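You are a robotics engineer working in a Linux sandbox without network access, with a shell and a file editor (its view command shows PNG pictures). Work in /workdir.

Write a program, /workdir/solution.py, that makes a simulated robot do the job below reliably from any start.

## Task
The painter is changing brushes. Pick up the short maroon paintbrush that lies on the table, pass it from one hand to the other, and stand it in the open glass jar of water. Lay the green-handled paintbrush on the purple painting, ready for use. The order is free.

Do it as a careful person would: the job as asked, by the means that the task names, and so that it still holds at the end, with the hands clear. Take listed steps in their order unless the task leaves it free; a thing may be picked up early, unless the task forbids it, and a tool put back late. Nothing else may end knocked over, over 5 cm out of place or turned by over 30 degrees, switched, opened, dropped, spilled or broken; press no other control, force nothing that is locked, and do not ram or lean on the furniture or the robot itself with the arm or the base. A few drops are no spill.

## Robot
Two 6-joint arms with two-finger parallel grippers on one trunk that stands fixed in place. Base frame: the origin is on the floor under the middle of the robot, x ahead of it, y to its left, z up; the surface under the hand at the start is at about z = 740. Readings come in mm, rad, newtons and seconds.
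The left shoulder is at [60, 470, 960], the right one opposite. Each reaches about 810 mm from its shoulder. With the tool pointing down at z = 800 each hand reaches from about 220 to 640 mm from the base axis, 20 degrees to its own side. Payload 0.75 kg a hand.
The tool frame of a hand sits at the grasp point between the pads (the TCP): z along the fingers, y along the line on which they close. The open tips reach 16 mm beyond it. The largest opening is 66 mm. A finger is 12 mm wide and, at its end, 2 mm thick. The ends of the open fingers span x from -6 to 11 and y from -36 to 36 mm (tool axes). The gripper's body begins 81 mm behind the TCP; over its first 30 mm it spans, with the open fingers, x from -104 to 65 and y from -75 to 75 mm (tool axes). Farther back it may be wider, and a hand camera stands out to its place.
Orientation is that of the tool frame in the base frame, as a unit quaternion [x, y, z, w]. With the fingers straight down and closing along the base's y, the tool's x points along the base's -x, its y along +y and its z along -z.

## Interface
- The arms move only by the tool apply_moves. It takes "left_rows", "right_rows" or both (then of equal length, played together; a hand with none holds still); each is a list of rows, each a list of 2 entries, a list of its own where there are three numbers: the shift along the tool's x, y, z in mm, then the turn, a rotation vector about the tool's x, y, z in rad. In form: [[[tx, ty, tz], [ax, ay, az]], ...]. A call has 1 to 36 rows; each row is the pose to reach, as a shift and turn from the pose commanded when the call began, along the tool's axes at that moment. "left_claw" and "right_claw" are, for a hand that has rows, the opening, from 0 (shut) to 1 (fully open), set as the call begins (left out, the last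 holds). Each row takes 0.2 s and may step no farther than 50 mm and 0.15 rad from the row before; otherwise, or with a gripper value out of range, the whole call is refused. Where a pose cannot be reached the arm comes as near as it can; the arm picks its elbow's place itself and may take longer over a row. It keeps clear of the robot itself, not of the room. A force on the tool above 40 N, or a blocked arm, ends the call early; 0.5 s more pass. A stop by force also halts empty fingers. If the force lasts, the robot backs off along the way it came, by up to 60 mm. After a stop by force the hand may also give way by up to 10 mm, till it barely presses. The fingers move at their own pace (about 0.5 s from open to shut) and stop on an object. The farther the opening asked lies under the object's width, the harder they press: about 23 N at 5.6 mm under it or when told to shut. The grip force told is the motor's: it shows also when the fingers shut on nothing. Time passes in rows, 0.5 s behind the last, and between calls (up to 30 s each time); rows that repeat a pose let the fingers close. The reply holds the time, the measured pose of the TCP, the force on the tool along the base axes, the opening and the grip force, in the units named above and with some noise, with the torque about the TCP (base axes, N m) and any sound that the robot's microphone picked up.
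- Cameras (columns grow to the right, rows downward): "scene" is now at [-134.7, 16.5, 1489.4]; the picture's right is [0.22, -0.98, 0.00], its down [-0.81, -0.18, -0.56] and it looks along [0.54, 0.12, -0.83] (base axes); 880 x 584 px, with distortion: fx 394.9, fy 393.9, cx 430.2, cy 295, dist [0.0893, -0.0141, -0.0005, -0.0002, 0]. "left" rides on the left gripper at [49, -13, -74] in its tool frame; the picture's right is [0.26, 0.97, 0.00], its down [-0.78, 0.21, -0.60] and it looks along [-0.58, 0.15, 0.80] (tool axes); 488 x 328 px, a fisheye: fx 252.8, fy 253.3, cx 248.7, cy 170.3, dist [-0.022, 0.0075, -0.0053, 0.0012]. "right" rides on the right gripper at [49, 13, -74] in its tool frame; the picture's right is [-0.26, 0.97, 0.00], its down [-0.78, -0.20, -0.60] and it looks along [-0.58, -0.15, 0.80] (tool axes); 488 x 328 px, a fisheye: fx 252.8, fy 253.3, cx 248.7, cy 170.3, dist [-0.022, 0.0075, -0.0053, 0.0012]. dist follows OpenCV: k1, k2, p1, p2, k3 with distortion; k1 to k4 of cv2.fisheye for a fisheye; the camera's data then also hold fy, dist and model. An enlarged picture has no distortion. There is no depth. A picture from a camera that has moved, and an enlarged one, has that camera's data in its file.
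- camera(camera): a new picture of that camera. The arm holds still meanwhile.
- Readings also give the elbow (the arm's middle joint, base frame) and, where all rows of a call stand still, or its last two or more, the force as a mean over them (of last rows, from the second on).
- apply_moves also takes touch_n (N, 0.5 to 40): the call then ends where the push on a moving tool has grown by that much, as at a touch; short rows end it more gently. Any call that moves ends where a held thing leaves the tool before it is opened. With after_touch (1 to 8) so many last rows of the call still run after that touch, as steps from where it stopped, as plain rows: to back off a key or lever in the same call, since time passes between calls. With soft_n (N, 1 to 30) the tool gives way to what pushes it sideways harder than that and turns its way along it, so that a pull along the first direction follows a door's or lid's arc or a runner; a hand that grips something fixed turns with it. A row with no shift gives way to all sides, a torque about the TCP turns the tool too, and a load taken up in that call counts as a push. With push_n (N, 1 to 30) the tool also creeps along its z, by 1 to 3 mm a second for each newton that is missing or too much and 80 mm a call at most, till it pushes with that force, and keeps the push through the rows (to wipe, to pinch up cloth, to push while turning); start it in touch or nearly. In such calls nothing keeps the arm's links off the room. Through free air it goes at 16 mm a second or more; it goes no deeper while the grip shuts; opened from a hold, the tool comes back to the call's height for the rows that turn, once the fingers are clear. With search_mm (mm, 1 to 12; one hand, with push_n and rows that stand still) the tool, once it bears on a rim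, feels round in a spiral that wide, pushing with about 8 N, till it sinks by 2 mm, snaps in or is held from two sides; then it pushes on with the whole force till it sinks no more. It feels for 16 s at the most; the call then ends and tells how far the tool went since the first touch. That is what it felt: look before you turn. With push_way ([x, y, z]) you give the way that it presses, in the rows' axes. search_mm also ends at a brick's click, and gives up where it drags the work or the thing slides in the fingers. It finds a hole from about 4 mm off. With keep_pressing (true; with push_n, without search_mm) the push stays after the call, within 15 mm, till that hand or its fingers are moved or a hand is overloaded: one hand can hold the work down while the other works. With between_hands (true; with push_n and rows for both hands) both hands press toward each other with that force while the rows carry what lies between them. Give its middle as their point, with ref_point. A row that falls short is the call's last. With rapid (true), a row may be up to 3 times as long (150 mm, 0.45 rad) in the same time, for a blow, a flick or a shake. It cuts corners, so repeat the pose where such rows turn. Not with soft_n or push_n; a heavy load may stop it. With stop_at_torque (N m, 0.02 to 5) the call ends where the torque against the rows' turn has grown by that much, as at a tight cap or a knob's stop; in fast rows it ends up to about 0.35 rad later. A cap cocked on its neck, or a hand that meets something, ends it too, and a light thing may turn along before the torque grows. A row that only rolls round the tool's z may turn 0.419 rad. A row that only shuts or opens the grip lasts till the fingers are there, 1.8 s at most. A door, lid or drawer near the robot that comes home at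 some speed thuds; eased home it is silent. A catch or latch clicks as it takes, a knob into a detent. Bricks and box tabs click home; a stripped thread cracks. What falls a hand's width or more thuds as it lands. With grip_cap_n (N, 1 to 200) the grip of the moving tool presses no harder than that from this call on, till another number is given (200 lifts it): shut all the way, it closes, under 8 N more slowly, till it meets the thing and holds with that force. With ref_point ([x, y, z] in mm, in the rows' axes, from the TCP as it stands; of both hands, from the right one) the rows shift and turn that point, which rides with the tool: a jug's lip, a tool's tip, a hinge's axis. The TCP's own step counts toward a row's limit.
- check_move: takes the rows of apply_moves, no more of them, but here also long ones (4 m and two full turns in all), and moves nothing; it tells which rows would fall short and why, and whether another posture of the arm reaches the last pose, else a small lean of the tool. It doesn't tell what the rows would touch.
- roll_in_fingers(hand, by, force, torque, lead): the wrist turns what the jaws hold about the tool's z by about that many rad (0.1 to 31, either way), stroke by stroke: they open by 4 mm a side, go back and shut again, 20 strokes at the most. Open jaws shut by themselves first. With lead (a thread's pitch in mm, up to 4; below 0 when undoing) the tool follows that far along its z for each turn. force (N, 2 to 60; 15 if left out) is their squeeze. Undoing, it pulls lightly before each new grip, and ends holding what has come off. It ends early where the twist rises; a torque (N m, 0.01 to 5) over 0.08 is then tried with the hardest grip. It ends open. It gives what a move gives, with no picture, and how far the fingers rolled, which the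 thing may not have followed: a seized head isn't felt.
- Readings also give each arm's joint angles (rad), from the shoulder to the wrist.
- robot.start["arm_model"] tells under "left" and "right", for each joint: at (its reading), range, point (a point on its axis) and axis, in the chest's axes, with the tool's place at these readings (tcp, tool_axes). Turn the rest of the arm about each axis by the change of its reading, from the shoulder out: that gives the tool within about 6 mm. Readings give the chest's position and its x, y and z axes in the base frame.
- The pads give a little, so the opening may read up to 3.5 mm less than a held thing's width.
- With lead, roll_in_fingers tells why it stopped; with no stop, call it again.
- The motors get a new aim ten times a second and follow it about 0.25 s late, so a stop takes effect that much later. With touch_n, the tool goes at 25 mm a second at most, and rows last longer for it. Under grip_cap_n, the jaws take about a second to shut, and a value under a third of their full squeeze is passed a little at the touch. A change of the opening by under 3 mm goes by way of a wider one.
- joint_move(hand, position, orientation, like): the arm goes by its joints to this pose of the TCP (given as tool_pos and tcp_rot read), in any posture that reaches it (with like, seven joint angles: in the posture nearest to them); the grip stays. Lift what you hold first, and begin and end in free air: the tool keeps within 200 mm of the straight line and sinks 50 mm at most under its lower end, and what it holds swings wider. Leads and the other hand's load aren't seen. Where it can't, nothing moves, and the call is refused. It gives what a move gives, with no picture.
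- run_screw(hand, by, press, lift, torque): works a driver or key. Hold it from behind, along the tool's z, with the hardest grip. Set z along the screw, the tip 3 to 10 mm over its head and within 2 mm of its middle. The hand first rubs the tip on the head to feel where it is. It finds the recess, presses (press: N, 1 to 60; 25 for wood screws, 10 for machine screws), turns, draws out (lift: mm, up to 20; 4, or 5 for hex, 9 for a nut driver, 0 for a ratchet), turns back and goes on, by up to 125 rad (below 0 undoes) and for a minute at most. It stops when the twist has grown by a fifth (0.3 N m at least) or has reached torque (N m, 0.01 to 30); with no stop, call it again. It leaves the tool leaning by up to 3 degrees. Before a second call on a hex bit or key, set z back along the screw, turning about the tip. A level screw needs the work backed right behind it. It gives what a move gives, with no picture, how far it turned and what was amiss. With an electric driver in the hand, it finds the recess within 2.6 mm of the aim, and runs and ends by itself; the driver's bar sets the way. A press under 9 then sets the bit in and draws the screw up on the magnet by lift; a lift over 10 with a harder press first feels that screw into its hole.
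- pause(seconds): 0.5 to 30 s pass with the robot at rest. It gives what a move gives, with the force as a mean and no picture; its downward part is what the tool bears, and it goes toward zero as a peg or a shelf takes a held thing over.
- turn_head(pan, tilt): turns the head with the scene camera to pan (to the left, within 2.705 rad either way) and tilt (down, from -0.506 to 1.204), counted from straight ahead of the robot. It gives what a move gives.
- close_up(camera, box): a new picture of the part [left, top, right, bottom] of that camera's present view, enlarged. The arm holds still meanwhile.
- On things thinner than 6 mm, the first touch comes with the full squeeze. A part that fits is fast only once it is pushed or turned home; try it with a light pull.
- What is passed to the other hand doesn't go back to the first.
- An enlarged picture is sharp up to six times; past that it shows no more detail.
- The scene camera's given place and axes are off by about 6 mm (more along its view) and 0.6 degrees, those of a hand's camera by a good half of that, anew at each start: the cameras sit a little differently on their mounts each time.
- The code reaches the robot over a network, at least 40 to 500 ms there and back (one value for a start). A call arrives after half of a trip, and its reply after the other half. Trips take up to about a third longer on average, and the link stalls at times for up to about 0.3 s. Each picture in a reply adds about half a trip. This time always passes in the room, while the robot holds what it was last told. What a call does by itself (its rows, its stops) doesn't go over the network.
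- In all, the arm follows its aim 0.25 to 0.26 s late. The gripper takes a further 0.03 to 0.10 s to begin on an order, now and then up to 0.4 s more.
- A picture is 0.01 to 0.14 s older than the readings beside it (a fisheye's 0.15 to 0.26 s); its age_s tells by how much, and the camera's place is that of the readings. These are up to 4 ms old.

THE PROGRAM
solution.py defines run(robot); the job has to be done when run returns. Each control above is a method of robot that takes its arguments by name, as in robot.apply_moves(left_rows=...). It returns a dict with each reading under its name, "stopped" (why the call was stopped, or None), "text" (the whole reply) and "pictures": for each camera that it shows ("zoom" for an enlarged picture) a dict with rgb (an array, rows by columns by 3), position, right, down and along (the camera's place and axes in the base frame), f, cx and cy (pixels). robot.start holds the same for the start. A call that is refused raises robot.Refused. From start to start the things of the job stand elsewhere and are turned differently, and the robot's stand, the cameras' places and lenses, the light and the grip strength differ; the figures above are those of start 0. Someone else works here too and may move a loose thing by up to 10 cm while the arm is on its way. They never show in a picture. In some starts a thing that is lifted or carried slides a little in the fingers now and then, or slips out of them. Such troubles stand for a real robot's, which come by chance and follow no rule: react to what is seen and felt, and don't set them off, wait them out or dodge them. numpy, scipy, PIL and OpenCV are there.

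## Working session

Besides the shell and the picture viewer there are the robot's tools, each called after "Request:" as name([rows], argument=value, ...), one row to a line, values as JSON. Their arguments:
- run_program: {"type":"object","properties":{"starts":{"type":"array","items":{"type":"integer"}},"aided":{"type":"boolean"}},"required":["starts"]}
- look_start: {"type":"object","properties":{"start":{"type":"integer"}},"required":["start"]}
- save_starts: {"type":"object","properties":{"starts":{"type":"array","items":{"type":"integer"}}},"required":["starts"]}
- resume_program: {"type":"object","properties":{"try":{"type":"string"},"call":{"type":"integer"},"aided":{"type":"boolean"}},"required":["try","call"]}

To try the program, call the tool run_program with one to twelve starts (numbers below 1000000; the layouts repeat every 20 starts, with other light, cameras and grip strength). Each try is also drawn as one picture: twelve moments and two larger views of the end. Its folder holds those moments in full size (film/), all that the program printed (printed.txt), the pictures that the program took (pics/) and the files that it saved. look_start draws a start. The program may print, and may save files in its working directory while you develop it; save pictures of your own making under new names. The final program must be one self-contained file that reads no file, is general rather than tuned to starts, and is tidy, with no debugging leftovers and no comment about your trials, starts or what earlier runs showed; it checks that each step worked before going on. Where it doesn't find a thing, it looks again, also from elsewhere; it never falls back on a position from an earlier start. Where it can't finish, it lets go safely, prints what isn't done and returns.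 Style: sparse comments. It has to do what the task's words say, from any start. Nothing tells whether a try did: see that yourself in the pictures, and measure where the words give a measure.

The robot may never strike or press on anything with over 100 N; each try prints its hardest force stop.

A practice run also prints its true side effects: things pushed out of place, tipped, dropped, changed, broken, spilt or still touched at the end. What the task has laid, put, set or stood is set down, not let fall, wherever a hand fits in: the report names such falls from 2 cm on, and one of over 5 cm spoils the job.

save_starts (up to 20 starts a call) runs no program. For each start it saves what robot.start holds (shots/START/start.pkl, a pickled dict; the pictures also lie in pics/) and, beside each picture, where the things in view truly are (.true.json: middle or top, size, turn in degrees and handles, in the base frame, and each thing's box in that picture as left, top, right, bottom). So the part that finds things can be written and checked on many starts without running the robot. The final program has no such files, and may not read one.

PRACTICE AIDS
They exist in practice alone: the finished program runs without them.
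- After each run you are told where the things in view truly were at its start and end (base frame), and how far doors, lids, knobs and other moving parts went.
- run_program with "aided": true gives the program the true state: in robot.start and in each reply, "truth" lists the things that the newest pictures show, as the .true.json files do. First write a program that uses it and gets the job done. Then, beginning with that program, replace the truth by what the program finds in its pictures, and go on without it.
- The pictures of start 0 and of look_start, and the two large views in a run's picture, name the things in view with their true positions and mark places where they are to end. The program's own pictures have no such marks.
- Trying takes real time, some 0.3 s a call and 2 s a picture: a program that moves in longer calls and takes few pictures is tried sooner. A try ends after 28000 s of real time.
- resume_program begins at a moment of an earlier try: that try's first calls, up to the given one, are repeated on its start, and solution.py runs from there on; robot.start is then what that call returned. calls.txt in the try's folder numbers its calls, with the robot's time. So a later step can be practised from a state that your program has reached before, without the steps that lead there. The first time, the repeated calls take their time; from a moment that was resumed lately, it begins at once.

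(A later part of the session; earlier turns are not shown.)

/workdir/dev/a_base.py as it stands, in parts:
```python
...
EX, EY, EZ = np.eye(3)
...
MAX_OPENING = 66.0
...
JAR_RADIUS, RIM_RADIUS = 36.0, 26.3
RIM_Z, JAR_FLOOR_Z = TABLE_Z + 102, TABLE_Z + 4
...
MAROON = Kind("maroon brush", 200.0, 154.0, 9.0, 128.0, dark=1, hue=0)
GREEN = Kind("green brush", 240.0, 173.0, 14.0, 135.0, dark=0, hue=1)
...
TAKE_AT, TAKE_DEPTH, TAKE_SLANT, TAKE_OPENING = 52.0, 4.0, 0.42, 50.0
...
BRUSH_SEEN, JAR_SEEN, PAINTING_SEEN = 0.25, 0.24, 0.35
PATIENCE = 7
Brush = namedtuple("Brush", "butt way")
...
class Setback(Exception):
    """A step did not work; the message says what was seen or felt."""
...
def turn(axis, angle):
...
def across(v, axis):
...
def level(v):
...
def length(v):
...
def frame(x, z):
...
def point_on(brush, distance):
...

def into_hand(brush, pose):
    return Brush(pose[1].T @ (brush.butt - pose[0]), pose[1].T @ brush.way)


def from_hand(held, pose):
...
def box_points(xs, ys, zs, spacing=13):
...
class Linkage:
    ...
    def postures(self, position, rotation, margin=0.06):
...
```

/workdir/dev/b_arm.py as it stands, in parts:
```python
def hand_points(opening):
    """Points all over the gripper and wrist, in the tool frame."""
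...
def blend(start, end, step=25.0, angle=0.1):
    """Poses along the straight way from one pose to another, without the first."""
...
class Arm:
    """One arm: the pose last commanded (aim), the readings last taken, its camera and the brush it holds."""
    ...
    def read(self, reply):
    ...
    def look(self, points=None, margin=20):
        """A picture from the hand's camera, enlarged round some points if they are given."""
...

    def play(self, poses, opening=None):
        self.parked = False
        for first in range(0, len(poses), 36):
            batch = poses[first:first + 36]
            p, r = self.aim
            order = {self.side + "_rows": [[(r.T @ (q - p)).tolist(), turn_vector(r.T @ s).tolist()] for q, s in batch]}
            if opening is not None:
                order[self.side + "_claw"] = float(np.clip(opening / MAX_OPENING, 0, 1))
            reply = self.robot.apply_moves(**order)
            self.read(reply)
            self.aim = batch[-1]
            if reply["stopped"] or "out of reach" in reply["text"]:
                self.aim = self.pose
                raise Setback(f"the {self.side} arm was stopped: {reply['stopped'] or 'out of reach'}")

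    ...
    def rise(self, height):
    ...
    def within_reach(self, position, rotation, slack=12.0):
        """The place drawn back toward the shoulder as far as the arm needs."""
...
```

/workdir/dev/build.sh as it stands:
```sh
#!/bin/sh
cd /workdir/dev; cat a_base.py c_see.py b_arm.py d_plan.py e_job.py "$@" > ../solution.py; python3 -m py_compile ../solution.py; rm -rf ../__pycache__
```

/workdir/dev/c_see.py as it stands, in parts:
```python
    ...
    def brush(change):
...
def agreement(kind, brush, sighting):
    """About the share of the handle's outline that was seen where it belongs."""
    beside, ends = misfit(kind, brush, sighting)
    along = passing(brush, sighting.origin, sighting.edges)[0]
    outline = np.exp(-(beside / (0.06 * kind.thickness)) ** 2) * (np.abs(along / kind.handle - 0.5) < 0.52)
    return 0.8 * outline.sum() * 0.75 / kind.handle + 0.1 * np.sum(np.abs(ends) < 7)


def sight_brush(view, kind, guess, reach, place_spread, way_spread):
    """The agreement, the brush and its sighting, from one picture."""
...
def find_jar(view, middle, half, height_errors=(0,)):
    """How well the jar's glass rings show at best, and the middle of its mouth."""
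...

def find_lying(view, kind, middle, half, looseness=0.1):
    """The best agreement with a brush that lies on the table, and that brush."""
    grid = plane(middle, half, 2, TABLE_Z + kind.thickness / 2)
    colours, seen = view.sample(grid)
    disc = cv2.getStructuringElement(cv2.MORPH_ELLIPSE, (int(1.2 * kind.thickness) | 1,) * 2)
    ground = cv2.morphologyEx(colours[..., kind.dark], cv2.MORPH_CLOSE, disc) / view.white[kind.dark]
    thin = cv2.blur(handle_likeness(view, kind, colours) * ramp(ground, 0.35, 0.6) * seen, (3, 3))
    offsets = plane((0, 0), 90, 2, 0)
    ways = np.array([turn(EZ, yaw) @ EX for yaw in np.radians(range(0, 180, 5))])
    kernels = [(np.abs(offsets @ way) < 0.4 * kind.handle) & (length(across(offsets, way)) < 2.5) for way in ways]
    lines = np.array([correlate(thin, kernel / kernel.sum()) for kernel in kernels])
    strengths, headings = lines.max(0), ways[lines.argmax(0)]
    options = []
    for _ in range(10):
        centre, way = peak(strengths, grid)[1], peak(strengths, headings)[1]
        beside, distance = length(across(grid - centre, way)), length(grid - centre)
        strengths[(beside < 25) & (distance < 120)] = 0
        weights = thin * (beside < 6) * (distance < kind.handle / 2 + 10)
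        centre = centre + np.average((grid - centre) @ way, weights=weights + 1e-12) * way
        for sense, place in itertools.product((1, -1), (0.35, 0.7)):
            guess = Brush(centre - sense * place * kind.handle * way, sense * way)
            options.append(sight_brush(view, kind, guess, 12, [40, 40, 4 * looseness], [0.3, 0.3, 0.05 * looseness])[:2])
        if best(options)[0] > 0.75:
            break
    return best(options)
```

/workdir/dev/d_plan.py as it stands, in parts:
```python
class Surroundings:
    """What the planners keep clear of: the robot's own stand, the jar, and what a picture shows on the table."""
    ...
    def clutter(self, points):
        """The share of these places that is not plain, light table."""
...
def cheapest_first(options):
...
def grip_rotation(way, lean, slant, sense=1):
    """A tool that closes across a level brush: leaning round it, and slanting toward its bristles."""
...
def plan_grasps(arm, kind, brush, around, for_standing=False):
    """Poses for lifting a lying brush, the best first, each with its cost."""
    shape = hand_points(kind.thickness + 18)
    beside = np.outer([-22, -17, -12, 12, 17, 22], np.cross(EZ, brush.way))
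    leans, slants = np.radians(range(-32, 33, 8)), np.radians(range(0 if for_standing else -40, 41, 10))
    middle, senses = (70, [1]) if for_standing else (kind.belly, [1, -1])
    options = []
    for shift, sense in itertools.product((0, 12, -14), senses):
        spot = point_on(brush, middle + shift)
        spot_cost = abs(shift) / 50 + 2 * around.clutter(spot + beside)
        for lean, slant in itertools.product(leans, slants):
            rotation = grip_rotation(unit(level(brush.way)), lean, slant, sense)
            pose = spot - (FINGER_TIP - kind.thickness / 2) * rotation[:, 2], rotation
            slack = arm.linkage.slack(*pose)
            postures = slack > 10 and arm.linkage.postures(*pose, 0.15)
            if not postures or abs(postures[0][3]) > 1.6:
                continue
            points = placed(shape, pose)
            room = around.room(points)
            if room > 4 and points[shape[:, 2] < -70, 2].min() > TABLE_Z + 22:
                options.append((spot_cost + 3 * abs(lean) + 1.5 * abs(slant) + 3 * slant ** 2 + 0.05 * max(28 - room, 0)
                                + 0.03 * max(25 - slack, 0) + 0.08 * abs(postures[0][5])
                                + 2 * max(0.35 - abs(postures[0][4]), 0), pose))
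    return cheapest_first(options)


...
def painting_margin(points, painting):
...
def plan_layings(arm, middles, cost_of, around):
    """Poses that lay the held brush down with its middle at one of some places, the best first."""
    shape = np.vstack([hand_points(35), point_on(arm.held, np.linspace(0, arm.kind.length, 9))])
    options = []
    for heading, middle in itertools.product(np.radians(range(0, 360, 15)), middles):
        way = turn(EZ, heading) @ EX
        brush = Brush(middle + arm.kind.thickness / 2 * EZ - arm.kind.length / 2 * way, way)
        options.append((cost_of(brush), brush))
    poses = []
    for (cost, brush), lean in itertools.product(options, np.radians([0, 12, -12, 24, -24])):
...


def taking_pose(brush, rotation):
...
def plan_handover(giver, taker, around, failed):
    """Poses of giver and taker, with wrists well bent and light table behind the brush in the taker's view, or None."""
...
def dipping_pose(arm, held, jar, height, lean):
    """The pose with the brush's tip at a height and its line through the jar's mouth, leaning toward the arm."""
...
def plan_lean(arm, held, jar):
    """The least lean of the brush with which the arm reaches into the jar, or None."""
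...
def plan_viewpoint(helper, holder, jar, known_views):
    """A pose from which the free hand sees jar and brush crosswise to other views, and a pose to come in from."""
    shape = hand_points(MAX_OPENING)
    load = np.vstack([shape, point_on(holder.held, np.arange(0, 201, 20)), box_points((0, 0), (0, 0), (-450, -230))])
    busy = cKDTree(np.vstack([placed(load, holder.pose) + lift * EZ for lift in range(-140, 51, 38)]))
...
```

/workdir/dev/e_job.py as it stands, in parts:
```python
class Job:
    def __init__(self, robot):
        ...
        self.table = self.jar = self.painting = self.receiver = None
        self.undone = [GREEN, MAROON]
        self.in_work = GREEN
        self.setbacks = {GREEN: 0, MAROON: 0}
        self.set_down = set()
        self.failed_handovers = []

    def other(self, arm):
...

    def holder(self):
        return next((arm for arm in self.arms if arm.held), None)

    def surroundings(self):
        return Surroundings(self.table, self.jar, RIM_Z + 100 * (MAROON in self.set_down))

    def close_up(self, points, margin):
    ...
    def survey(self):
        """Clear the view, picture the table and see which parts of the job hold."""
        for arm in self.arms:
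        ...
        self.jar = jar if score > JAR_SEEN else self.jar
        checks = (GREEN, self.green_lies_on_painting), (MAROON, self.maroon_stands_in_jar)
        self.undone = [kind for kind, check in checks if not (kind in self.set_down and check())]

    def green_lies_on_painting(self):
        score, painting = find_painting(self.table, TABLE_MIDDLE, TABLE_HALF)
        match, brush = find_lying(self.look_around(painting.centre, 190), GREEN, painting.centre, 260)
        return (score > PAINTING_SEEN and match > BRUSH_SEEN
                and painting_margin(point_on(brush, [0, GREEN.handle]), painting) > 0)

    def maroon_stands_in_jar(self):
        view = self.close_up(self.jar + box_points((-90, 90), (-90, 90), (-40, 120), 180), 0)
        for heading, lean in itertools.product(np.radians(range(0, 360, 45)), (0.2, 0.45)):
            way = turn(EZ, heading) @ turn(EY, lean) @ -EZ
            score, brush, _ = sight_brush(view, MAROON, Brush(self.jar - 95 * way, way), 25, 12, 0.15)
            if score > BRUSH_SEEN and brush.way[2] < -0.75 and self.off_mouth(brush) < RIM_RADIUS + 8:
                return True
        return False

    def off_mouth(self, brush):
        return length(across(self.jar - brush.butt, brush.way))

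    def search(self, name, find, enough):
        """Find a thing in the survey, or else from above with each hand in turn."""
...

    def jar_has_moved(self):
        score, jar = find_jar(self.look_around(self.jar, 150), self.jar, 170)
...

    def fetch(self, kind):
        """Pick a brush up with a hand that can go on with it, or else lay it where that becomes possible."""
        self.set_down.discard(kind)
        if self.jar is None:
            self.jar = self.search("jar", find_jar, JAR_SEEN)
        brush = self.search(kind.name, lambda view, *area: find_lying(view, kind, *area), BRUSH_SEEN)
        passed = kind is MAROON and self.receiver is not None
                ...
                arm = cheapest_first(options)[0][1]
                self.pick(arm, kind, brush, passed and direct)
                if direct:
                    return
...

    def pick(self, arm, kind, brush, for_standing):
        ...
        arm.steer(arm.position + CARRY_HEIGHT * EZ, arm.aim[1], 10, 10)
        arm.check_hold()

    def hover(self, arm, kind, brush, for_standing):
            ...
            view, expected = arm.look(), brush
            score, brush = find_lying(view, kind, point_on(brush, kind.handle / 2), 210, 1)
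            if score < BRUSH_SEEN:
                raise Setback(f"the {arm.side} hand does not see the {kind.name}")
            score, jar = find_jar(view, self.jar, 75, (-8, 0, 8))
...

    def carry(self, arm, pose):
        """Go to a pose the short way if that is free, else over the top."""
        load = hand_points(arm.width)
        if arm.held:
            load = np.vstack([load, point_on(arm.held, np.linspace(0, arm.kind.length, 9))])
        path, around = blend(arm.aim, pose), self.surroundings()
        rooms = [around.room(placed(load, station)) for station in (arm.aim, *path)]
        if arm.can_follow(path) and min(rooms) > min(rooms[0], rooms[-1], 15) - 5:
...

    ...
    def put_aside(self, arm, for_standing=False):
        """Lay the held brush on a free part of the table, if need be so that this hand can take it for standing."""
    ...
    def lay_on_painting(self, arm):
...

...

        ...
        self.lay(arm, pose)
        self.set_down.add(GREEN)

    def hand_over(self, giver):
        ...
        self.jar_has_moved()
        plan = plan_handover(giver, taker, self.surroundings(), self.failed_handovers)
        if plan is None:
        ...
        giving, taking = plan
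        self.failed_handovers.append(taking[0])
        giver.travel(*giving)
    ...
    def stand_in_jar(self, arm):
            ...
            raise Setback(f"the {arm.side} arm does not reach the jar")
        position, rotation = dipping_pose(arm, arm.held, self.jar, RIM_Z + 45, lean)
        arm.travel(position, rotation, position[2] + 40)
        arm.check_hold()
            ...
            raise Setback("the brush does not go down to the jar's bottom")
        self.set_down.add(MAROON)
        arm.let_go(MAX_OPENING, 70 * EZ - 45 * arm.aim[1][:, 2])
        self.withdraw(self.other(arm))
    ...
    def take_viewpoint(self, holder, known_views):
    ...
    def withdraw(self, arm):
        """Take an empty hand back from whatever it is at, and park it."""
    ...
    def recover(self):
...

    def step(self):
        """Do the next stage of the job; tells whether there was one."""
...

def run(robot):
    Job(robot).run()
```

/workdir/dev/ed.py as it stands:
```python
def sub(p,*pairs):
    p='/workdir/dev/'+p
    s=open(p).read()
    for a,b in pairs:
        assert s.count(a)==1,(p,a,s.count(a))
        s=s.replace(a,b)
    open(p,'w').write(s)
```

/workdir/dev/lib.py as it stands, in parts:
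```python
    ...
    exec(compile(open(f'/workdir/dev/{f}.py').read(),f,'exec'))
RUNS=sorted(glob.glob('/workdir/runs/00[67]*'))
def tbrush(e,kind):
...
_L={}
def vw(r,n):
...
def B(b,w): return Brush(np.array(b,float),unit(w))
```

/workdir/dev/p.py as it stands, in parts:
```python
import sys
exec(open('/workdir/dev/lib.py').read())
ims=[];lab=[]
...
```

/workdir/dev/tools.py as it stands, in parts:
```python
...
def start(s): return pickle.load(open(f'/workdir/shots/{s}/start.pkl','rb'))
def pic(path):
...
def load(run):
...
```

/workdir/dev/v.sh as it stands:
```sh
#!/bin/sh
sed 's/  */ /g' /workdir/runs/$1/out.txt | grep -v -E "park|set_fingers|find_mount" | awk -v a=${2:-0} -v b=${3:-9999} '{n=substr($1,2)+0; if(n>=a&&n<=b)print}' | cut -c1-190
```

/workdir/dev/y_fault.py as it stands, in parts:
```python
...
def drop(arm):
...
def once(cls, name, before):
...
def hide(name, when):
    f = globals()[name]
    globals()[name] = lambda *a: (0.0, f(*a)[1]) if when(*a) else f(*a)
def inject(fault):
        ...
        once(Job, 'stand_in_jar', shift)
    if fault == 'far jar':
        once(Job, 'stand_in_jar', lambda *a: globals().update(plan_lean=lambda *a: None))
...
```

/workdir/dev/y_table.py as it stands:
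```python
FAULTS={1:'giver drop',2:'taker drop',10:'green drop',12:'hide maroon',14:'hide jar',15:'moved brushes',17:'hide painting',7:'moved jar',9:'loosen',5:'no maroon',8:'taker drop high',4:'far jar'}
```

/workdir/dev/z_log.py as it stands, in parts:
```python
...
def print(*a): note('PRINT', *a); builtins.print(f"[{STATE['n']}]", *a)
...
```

```bash
cd /workdir; python3 - <<'E'
exec(open('dev/ed.py').read())
sub('c_see.py',
('''    return 0.8 * outline.sum() * 0.75 / kind.handle + 0.1 * np.sum(np.abs(ends) < 7)''',
'''    left, right = (1.5 * outline[sighting.sides == side].sum() / kind.handle for side in (-1, 1))
    return 0.8 * np.sqrt(left * right) + 0.1 * np.sum(np.abs(ends) < 7)'''),
('''def find_lying(view, kind, middle, half, looseness=0.1):
    """The best agreement with a brush that lies on the table, and that brush."""''',
'''def find_lying(view, kind, middle, half, looseness=0.1, doubted=()):
    """The best agreement with a brush that lies on the table, and that brush; doubted places count less."""'''),
('''            options.append(sight_brush(view, kind, guess, 12, [40, 40, 4 * looseness], [0.3, 0.3, 0.05 * looseness])[:2])
''','''            score, brush, _ = sight_brush(view, kind, guess, 12, [40, 40, 4 * looseness], [0.3, 0.3, 0.05 * looseness])
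            options.append((score * 0.6 ** sum(length(centre - place) < 60 for place in doubted), brush))
'''))
import pickle
res=pickle.load(open('/tmp/reg.pkl','rb'))
import collections
G=collections.defaultdict(list)
for x in res: G[x[:3]].append(x)
for k,xs in G.items():
    if not any(x[3]=='true' for x in xs): print(k,[(x[3],round(x[4],2),x[9].round()) for x in xs])
E
cat > /tmp/a.py <<'E'
exec(open('/workdir/dev/lib.py').read())
import re,collections
from multiprocessing import Pool
cv2.setNumThreads(1)
def work(r):
    r=r.split('/')[-1]; lines=open('/workdir/runs/'+r+'/out.txt').read().split('\n'); out=[]; ctx=''
    for l,nx in zip(lines,lines[1:]):
        m=re.search(r'> Job.(\w+)',l)
        if m: ctx=m[1]
        m=re.match(r'.*sight_brush pic(\d+) (.) -> \(([\d.]+) B\(\[(.*?)\],\[(.*?)\]',l)
        if m:
            g=B(m[4].split(),np.array(m[5].split(),float)); k=GREEN if m[2]=='g' else MAROON
            s=sight_brush(vw(r,int(m[1])),k,g,12,5,.05)[0]
            out.append((ctx+m[2]+('hold' if 'check_hold' in nx else '')+_L[r][int(m[1])]['cam'][0].replace('r','h').replace('l','h'),s,float(m[3]),r,m[1]))
    return out
res=sum(Pool(2).map(work,sorted(glob.glob('/workdir/runs/009*')+glob.glob('/workdir/runs/01[01]*'))),[])
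G=collections.defaultdict(list)
for x in res: G[x[0]].append(x[1:])
for k,v in G.items():
    v.sort(); print(k,len(v),f'med {v[len(v)//2][0]:.2f}',[f'{x[0]:.2f}<{x[1]} {x[2]}:{x[3]}' for x in v[:4]])
E
python3 /tmp/a.py
```

```text
('011_start8', 'Hx', 'm') [('false', np.float64(0.35), array([291., 566., 745.])), ('false', np.float64(0.25), array([289., 547., 745.])), ('false', np.float64(0.17), array([280., 805., 745.])), ('false', np.float64(0.15), array([279., 811., 745.])), ('false', np.float64(0.3), array([290., 567., 745.])), ('false', np.float64(0.26), array([290., 546., 745.])), ('false', np.float64(0.16), array([280., 807., 745.])), ('false', np.float64(0.16), array([281., 806., 745.])), ('false', np.float64(0.13), array([282., 671., 745.])), ('false', np.float64(0.28), array([289., 554., 745.])), ('false', np.float64(0.17), array([281., 805., 745.])), ('false', np.float64(0.21), array([300., 851., 744.]))]
fetchgh 79 med 0.50 ['0.32<0.34 010_start51:5', '0.33<0.33 011_start14:8', '0.36<0.37 011_start8:5', '0.38<0.39 010_start51:13']
fetchgholdh 37 med 0.43 ['0.23<0.25 011_start2:8', '0.28<0.26 010_start56:8', '0.30<0.31 010_start45:8', '0.31<0.29 010_start53:14']
laygholdh 36 med 0.41 ['0.25<0.25 010_start53:16', '0.26<0.29 010_start45:11', '0.27<0.28 009_start41:9', '0.27<0.25 010_start53:27']
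fetchmh 49 med 0.70 ['0.43<0.44 010_start58:18', '0.45<0.45 010_start51:25', '0.45<0.45 010_start59:17', '0.46<0.45 010_start58:17']
fetchmholdh 23 med 0.42 ['0.23<0.26 011_start14:23', '0.24<0.24 009_start42:20', '0.27<0.36 009_start47:18', '0.28<0.28 010_start58:19']
hand_overmholdh 46 med 0.58 ['0.17<0.2 009_start42:22', '0.17<0.17 010_start48:22', '0.20<0.21 010_start51:40', '0.28<0.28 010_start49:38']
hand_overmh 85 med 0.64 ['0.50<0.49 011_start15:25', '0.54<0.53 010_start49:36', '0.55<0.55 010_start48:23', '0.55<0.55 011_start8:24']
stand_in_jarmholdh 26 med 0.44 ['0.13<0.16 010_start46:27', '0.19<0.2 010_start45:28', '0.27<0.36 011_start12:30', '0.27<0.26 010_start49:40']
sight_over_jarms 82 med 0.79 ['0.48<0.47 011_start14:36', '0.51<0.51 010_start58:29', '0.54<0.56 010_start58:40', '0.55<0.57 011_start12:33']
sight_over_jarmh 85 med 0.81 ['0.62<0.63 010_start59:29', '0.62<0.64 010_start45:34', '0.68<0.66 010_start49:46', '0.68<0.66 010_start45:38']
maroon_stands_in_jarms 25 med 0.84 ['0.34<0.3 011_start10:46', '0.35<0.26 010_start53:66', '0.35<0.22 011_start15:42', '0.47<0.45 011_start15:42']
laymholdh 2 med 0.61 ['0.41<0.42 010_start51:29', '0.61<0.61 011_start4:39']
recovermholdh 11 med 0.61 ['0.29<0.32 010_start53:53', '0.42<0.41 011_start7:30', '0.50<0.27 010_start58:37', '0.60<0.59 011_start4:28']
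recovergh 1 med 0.22 ['0.22<0.19 011_start10:8']
```

```bash
cd /workdir; python3 - <<'E'
exec(open('dev/ed.py').read())
s=open('dev/e_job.py').read()
a=s.index("        checks = (GREEN, self.green_lies_on_painting)"); b=s.index("    def search(self")
s=s[:a]+'''
    def green_lies_on_painting(self):
        painting = self.search("painting", find_painting, PAINTING_SEEN)
        return painting_margin(point_on(self.search_brush(GREEN), [0, GREEN.handle]), painting) > 0

    def maroon_stands_in_jar(self):
        scope = self.jar + box_points((-90, 90), (-90, 90), (-40, 120), 180)
        if shows_standing(self.close_up(scope, 0), self.jar):
            return True
        self.take_viewpoint(self.receiver, [(1, self.table.origin)])
        view = self.other(self.receiver).look()
        self.withdraw(self.other(self.receiver))
        score, jar = find_jar(view, self.jar, 90, (-8, 0, 8))
        return score > JAR_SEEN and shows_standing(view, jar)

'''+s[b:]
a=s.index("    def step(self):"); b=s.index("def run(robot):")
s=s[:a]+'''    def take_next(self):
        """Check what has been put in place and take up the next brush; tells whether there was one."""
        self.survey()
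        for kind, is_in_place in ((GREEN, self.green_lies_on_painting), (MAROON, self.maroon_stands_in_jar)):
            if self.setbacks[kind] >= PATIENCE:
                continue
            self.in_work = kind
            self.confirmed.discard(kind)
            if kind not in self.delivered:
                self.fetch(kind)
                return True
            if not is_in_place():
                self.delivered.remove(kind)
                raise Setback(f"the {kind.name} is not in its place")
            self.confirmed.add(kind)
        return False

    def step(self):
        """Do the next stage of the job; tells whether there was one."""
        arm = next((arm for arm in self.arms if arm.held), None)
        if arm is None:
            return self.take_next()
        if self.setbacks[arm.kind] >= PATIENCE:
            self.put_aside(arm)
        elif arm.kind is GREEN:
            self.lay_on_painting(arm)
        elif arm is self.receiver:
            self.stand_in_jar(arm)
        else:
            self.hand_over(arm)
        return True

    def run(self):
        upset = False
        while sum(self.setbacks.values()) < 2 * PATIENCE + 6:
            try:
                if upset:
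                    self.recover()
                upset = False
                if not self.step():
                    break
            except (Setback, self.robot.Refused) as setback:
                print("Setback:", setback)
                self.setbacks[self.in_work] += 1
                upset = True
        for kind, place in ((GREEN, "lying on the painting"), (MAROON, "standing in the jar")):
            if kind in self.confirmed:
                print(f"Done: the {kind.name} is {place}.")
            else:
                print(f"Not done: the {kind.name} was not seen {place}.")


'''+s[b:]
s=s.replace("self.off_mouth(brush)","off_line(self.jar, brush)")
open('dev/e_job.py','w').write(s)
sub('e_job.py',
('''        self.undone = [GREEN, MAROON]
''',''),
('''        self.set_down = set()
        self.failed_handovers = []
''','''        self.delivered, self.confirmed = set(), set()
        self.handover_places, self.doubted_places = [], []
'''),
('''    def holder(self):
        return next((arm for arm in self.arms if arm.held), None)

''',''),
("(MAROON in self.set_down)","(MAROON in self.delivered)"),
('"""Clear the view, picture the table and see which parts of the job hold."""','"""Clear the view and picture the table."""'),
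('''    def jar_has_moved(self):''','''    def search_brush(self, kind):
        def find(view, middle, half):
            return find_lying(view, kind, middle, half, doubted=self.doubted_places)

        return self.search(kind.name, find, BRUSH_SEEN)

    def jar_has_moved(self):'''),
('''        self.set_down.discard(kind)
''',''),
("brush = self.search(kind.name, lambda view, *area: find_lying(view, kind, *area), BRUSH_SEEN)","brush = self.search_brush(kind)"),
('''            score, brush = find_lying(view, kind, point_on(brush, kind.handle / 2), 210, 1)
            if score < BRUSH_SEEN:
''','''            score, brush = find_lying(view, kind, point_on(expected, kind.handle / 2), 210, 1)
            if score < BRUSH_SEEN:
'''),
('''                self.pick(arm, kind, brush, passed and direct)
''','''                self.doubted_places.append(point_on(brush, kind.handle / 2))
                self.pick(arm, kind, brush, passed and direct)
                self.doubted_places.pop()
'''),
("self.set_down.add(GREEN)","self.delivered.add(GREEN)"),
('''        self.set_down.add(MAROON)
''',''),
('''        position, rotation = dipping_pose(arm, arm.held, self.jar, RIM_Z + 45, lean)
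''','''        self.delivered.add(MAROON)
        position, rotation = dipping_pose(arm, arm.held, self.jar, RIM_Z + 45, lean)
'''),
("self.surroundings(), self.failed_handovers)","self.surroundings(), self.handover_places)"),
("self.failed_handovers.append","self.handover_places.append"),
)
sub('a_base.py',('''def into_hand(''','''def off_line(point, brush):
    return length(across(point - brush.butt, brush.way))


def into_hand('''))
open('dev/c_see.py','a').write('''

def shows_standing(view, jar):
    """Whether the maroon handle shows, rising out of the jar's mouth."""
    for heading, lean in itertools.product(np.radians(range(0, 360, 45)), (0.2, 0.45)):
        way = turn(EZ, heading) @ turn(EY, lean) @ -EZ
        score, brush, _ = sight_brush(view, MAROON, Brush(jar - 95 * way, way), 25, 12, 0.15)
        if score > BRUSH_SEEN and brush.way[2] < -0.75 and off_line(jar, brush) < RIM_RADIUS + 8:
            return True
    return False
''')
sub('b_arm.py',('''    def play(self''','''    def outline(self, opening):
        """Points all over the hand and what it holds, in the tool frame."""
        load = [point_on(self.held, np.linspace(0, self.kind.length, 11))] if self.held else []
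        return np.vstack([hand_points(opening), *load])

    def play(self'''))
sub('d_plan.py',
("    shape = np.vstack([hand_points(35), point_on(arm.held, np.linspace(0, arm.kind.length, 9))])\n","    shape = arm.outline(35)\n"),
("load = np.vstack([shape, point_on(holder.held, np.arange(0, 201, 20)), box_points((0, 0), (0, 0), (-450, -230))])",
 "load = np.vstack([holder.outline(MAX_OPENING), box_points((0, 0), (0, 0), (-450, -230))])"))
sub('e_job.py',('''        load = hand_points(arm.width)
        if arm.held:
            load = np.vstack([load, point_on(arm.held, np.linspace(0, arm.kind.length, 9))])
        path, around = blend(arm.aim, pose), self.surroundings()
''','''        load, path, around = arm.outline(arm.width), blend(arm.aim, pose), self.surroundings()
'''))
E
grep -n "set_down\|undone" dev/?_*.py; dev/build.sh
```

```text
(no output)
```

```bash
cd /workdir; sed -i 's/score \* 0.6 \*\* sum/score * 0.75 ** sum/' dev/c_see.py; cat > /tmp/mc.py <<'E'
exec(open('/workdir/dev/lib.py').read())
import time,types,collections
from multiprocessing import Pool
st=start(0); rb=types.SimpleNamespace(start=st); L,R=Arm(rb,'left'),Arm(rb,'right'); other={L:R,R:L}
taken = into_hand(Brush(0 * EX, EX), taking_pose(Brush(0 * EX, EX), grip_rotation(EX, 0, TAKE_SLANT)))
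def one(seed):
    rg=np.random.default_rng(seed)
    while True:
        jar=np.array([rg.uniform(290,580),rg.uniform(-130,50),RIM_Z]); c=np.array([rg.uniform(270,660),rg.uniform(-340,-60),744.5]); w=turn(EZ,rg.uniform(0,6.28))@EX
        if seed%2: jar=jar+turn(EZ,rg.uniform(0,6.28))@EX*rg.uniform(40,100)
        b=Brush(c-100*w,w); pts=point_on(b,np.arange(0,201,10)); d=length(level(pts-jar)).min()
        if d>56 and pts[:,0].min()>180: break
    A=Surroundings(None,jar,RIM_Z); A.clutter=lambda p:np.mean((p[:,0]<200)|(p[:,1]<-400)|(length(level(p-jar))<60))
    info=f"jar{jar[:2].round()} c{c[:2].round()} yaw{np.degrees(np.arctan2(w[1],w[0])):.0f} d{d:.0f} db{length(level(point_on(b,128)-jar)):.0f}"
    fit=[a for a in (L,R) if plan_lean(other[a],taken,jar) is not None]
    o=[(g[0],a,g[1]) for a in (L,R) for g in plan_grasps(a,MAROON,b,A)[:1]]
    if not o: return 'no grasp',info
    o=cheapest_first([x for x in o if x[1] in fit])
    if not o: return 'indirect',info
    _,G,pose=o[0]; T=other[G]; G.held=into_hand(b,pose); G.kind=T.kind=MAROON
    p=plan_handover(G,T,A,[])
    if p is None: return 'no handover',info+str(G.held.way)
    T.held=into_hand(from_hand(G.held,p[0]),p[1]); lean=plan_lean(T,T.held,jar)
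    if lean is None: return 'no lean',info
    T.pose=dipping_pose(T,T.held,jar,RIM_Z+40,lean)
    if not all(T.linkage.postures(T.within_reach(*q,5),q[1]) for q in [dipping_pose(T,T.held,jar,z,lean) for z in (RIM_Z+45,JAR_FLOOR_Z)]): return 'no posture',info
    try: plan_viewpoint(G,T,jar,[(1,np.array([-135,0,1490]))])
    except Setback: return 'no view',info
    return 'ok '+G.side,info
res=Pool(2).map(one,range(300)); G=collections.defaultdict(list)
for k,i in res: G[k].append(i)
for k,v in G.items(): print(k,len(v),*([] if k[:2]=='ok' else v[:12]),sep='\n  ')
E
time OMP_NUM_THREADS=1 python3 /tmp/mc.py
```

```text
ok right
  285
indirect
  3
  jar[ 621. -125.] c[ 505. -122.] yaw-102 d114 db124
  jar[ 645. -109.] c[ 576. -174.] yaw106 d84 db86
  jar[ 524. -209.] c[ 356. -288.] yaw63 d123 db165
no grasp
  10
  jar[455. -47.] c[635. -75.] yaw35 d129 db203
  jar[487.   7.] c[621. -64.] yaw80 d144 db146
  jar[518.  43.] c[605. -70.] yaw67 d124 db131
  jar[ 554. -103.] c[633. -97.] yaw-64 d75 db94
  jar[ 507. -116.] c[587. -64.] yaw81 d71 db117
  jar[548. -98.] c[620. -83.] yaw119 d69 db70
  jar[292. -37.] c[626. -62.] yaw144 d255 db311
  jar[471. -98.] c[ 552. -141.] yaw42 d86 db104
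  jar[503. -64.] c[628. -95.] yaw66 d126 db137
  jar[303. -59.] c[645. -87.] yaw74 d337 db350
no handover
  2
  jar[546. -17.] c[ 643. -163.] yaw-1 d145 db193[-0.9 -0.   0.5]
  jar[498.  48.] c[ 658. -210.] yaw53 d283 db294[-0.9  0.   0.5]
real	5m17.436s
user	10m27.036s
sys	0m0.191s
```

```bash
cd /workdir; python3 - <<'E'
exec(open('dev/ed.py').read())
sub('d_plan.py',
('''    middle, senses = (70, [1]) if for_standing else (kind.belly, [1, -1])
    options = []
    for shift, sense in itertools.product((0, 12, -14), senses):
        spot = point_on(brush, middle + shift)
        spot_cost = abs(shift) / 50 + 2 * around.clutter(spot + beside)
''','''    middle, senses, makeshifts = (70, [1], []) if for_standing else (kind.belly, [1, -1], [-50, -85])
    options = []
    for shift, sense in itertools.product([0, 12, -14] + makeshifts, senses):
        spot = point_on(brush, middle + shift)
        spot_cost = abs(shift) / 50 + 3 * (shift in makeshifts) + 2 * around.clutter(spot + beside)
'''))
sub('y_fault.py',("lambda *a: (0.0, f(*a)[1]) if when(*a) else f(*a)","lambda *a, **k: (0.0, f(*a, **k)[1]) if when(*a) else f(*a, **k)"),
("    if fault == 'far jar':","""    if fault == 'hide standing':
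        f = shows_standing; globals()['shows_standing'] = lambda v, j: not scene(v) and f(v, j)
    if fault == 'makeshift':
        f = plan_grasps; globals()['plan_grasps'] = lambda a, k, b, *r: [o for o in f(a, k, b, *r) if (o[1][0] - b.butt) @ b.way < k.belly - 40]
        once(Job, 'hand_over', lambda *a: globals().update(plan_grasps=f))
    if fault == 'right stands':
        f = plan_lean; globals()['plan_lean'] = lambda a, *r: None if a.side == 'left' else f(a, *r)
    if fault == 'green drop late': once(Job, 'lay', lambda j, a, p: (a.rise(950), drop(a)) and None)
    if fault == 'far jar':"""))
E
echo "FAULTS={1:'giver drop',2:'giver drop high',10:'green drop late',12:'jar drop',14:'hide standing',15:'taker drop high',17:'hide painting',7:'makeshift',9:'right stands',5:'taker drop',8:'taker drop high',16:'giver drop'}" > dev/y_table.py; dev/build.sh z_log.py y_fault.py y_table.py
```

```text
(no output)
```

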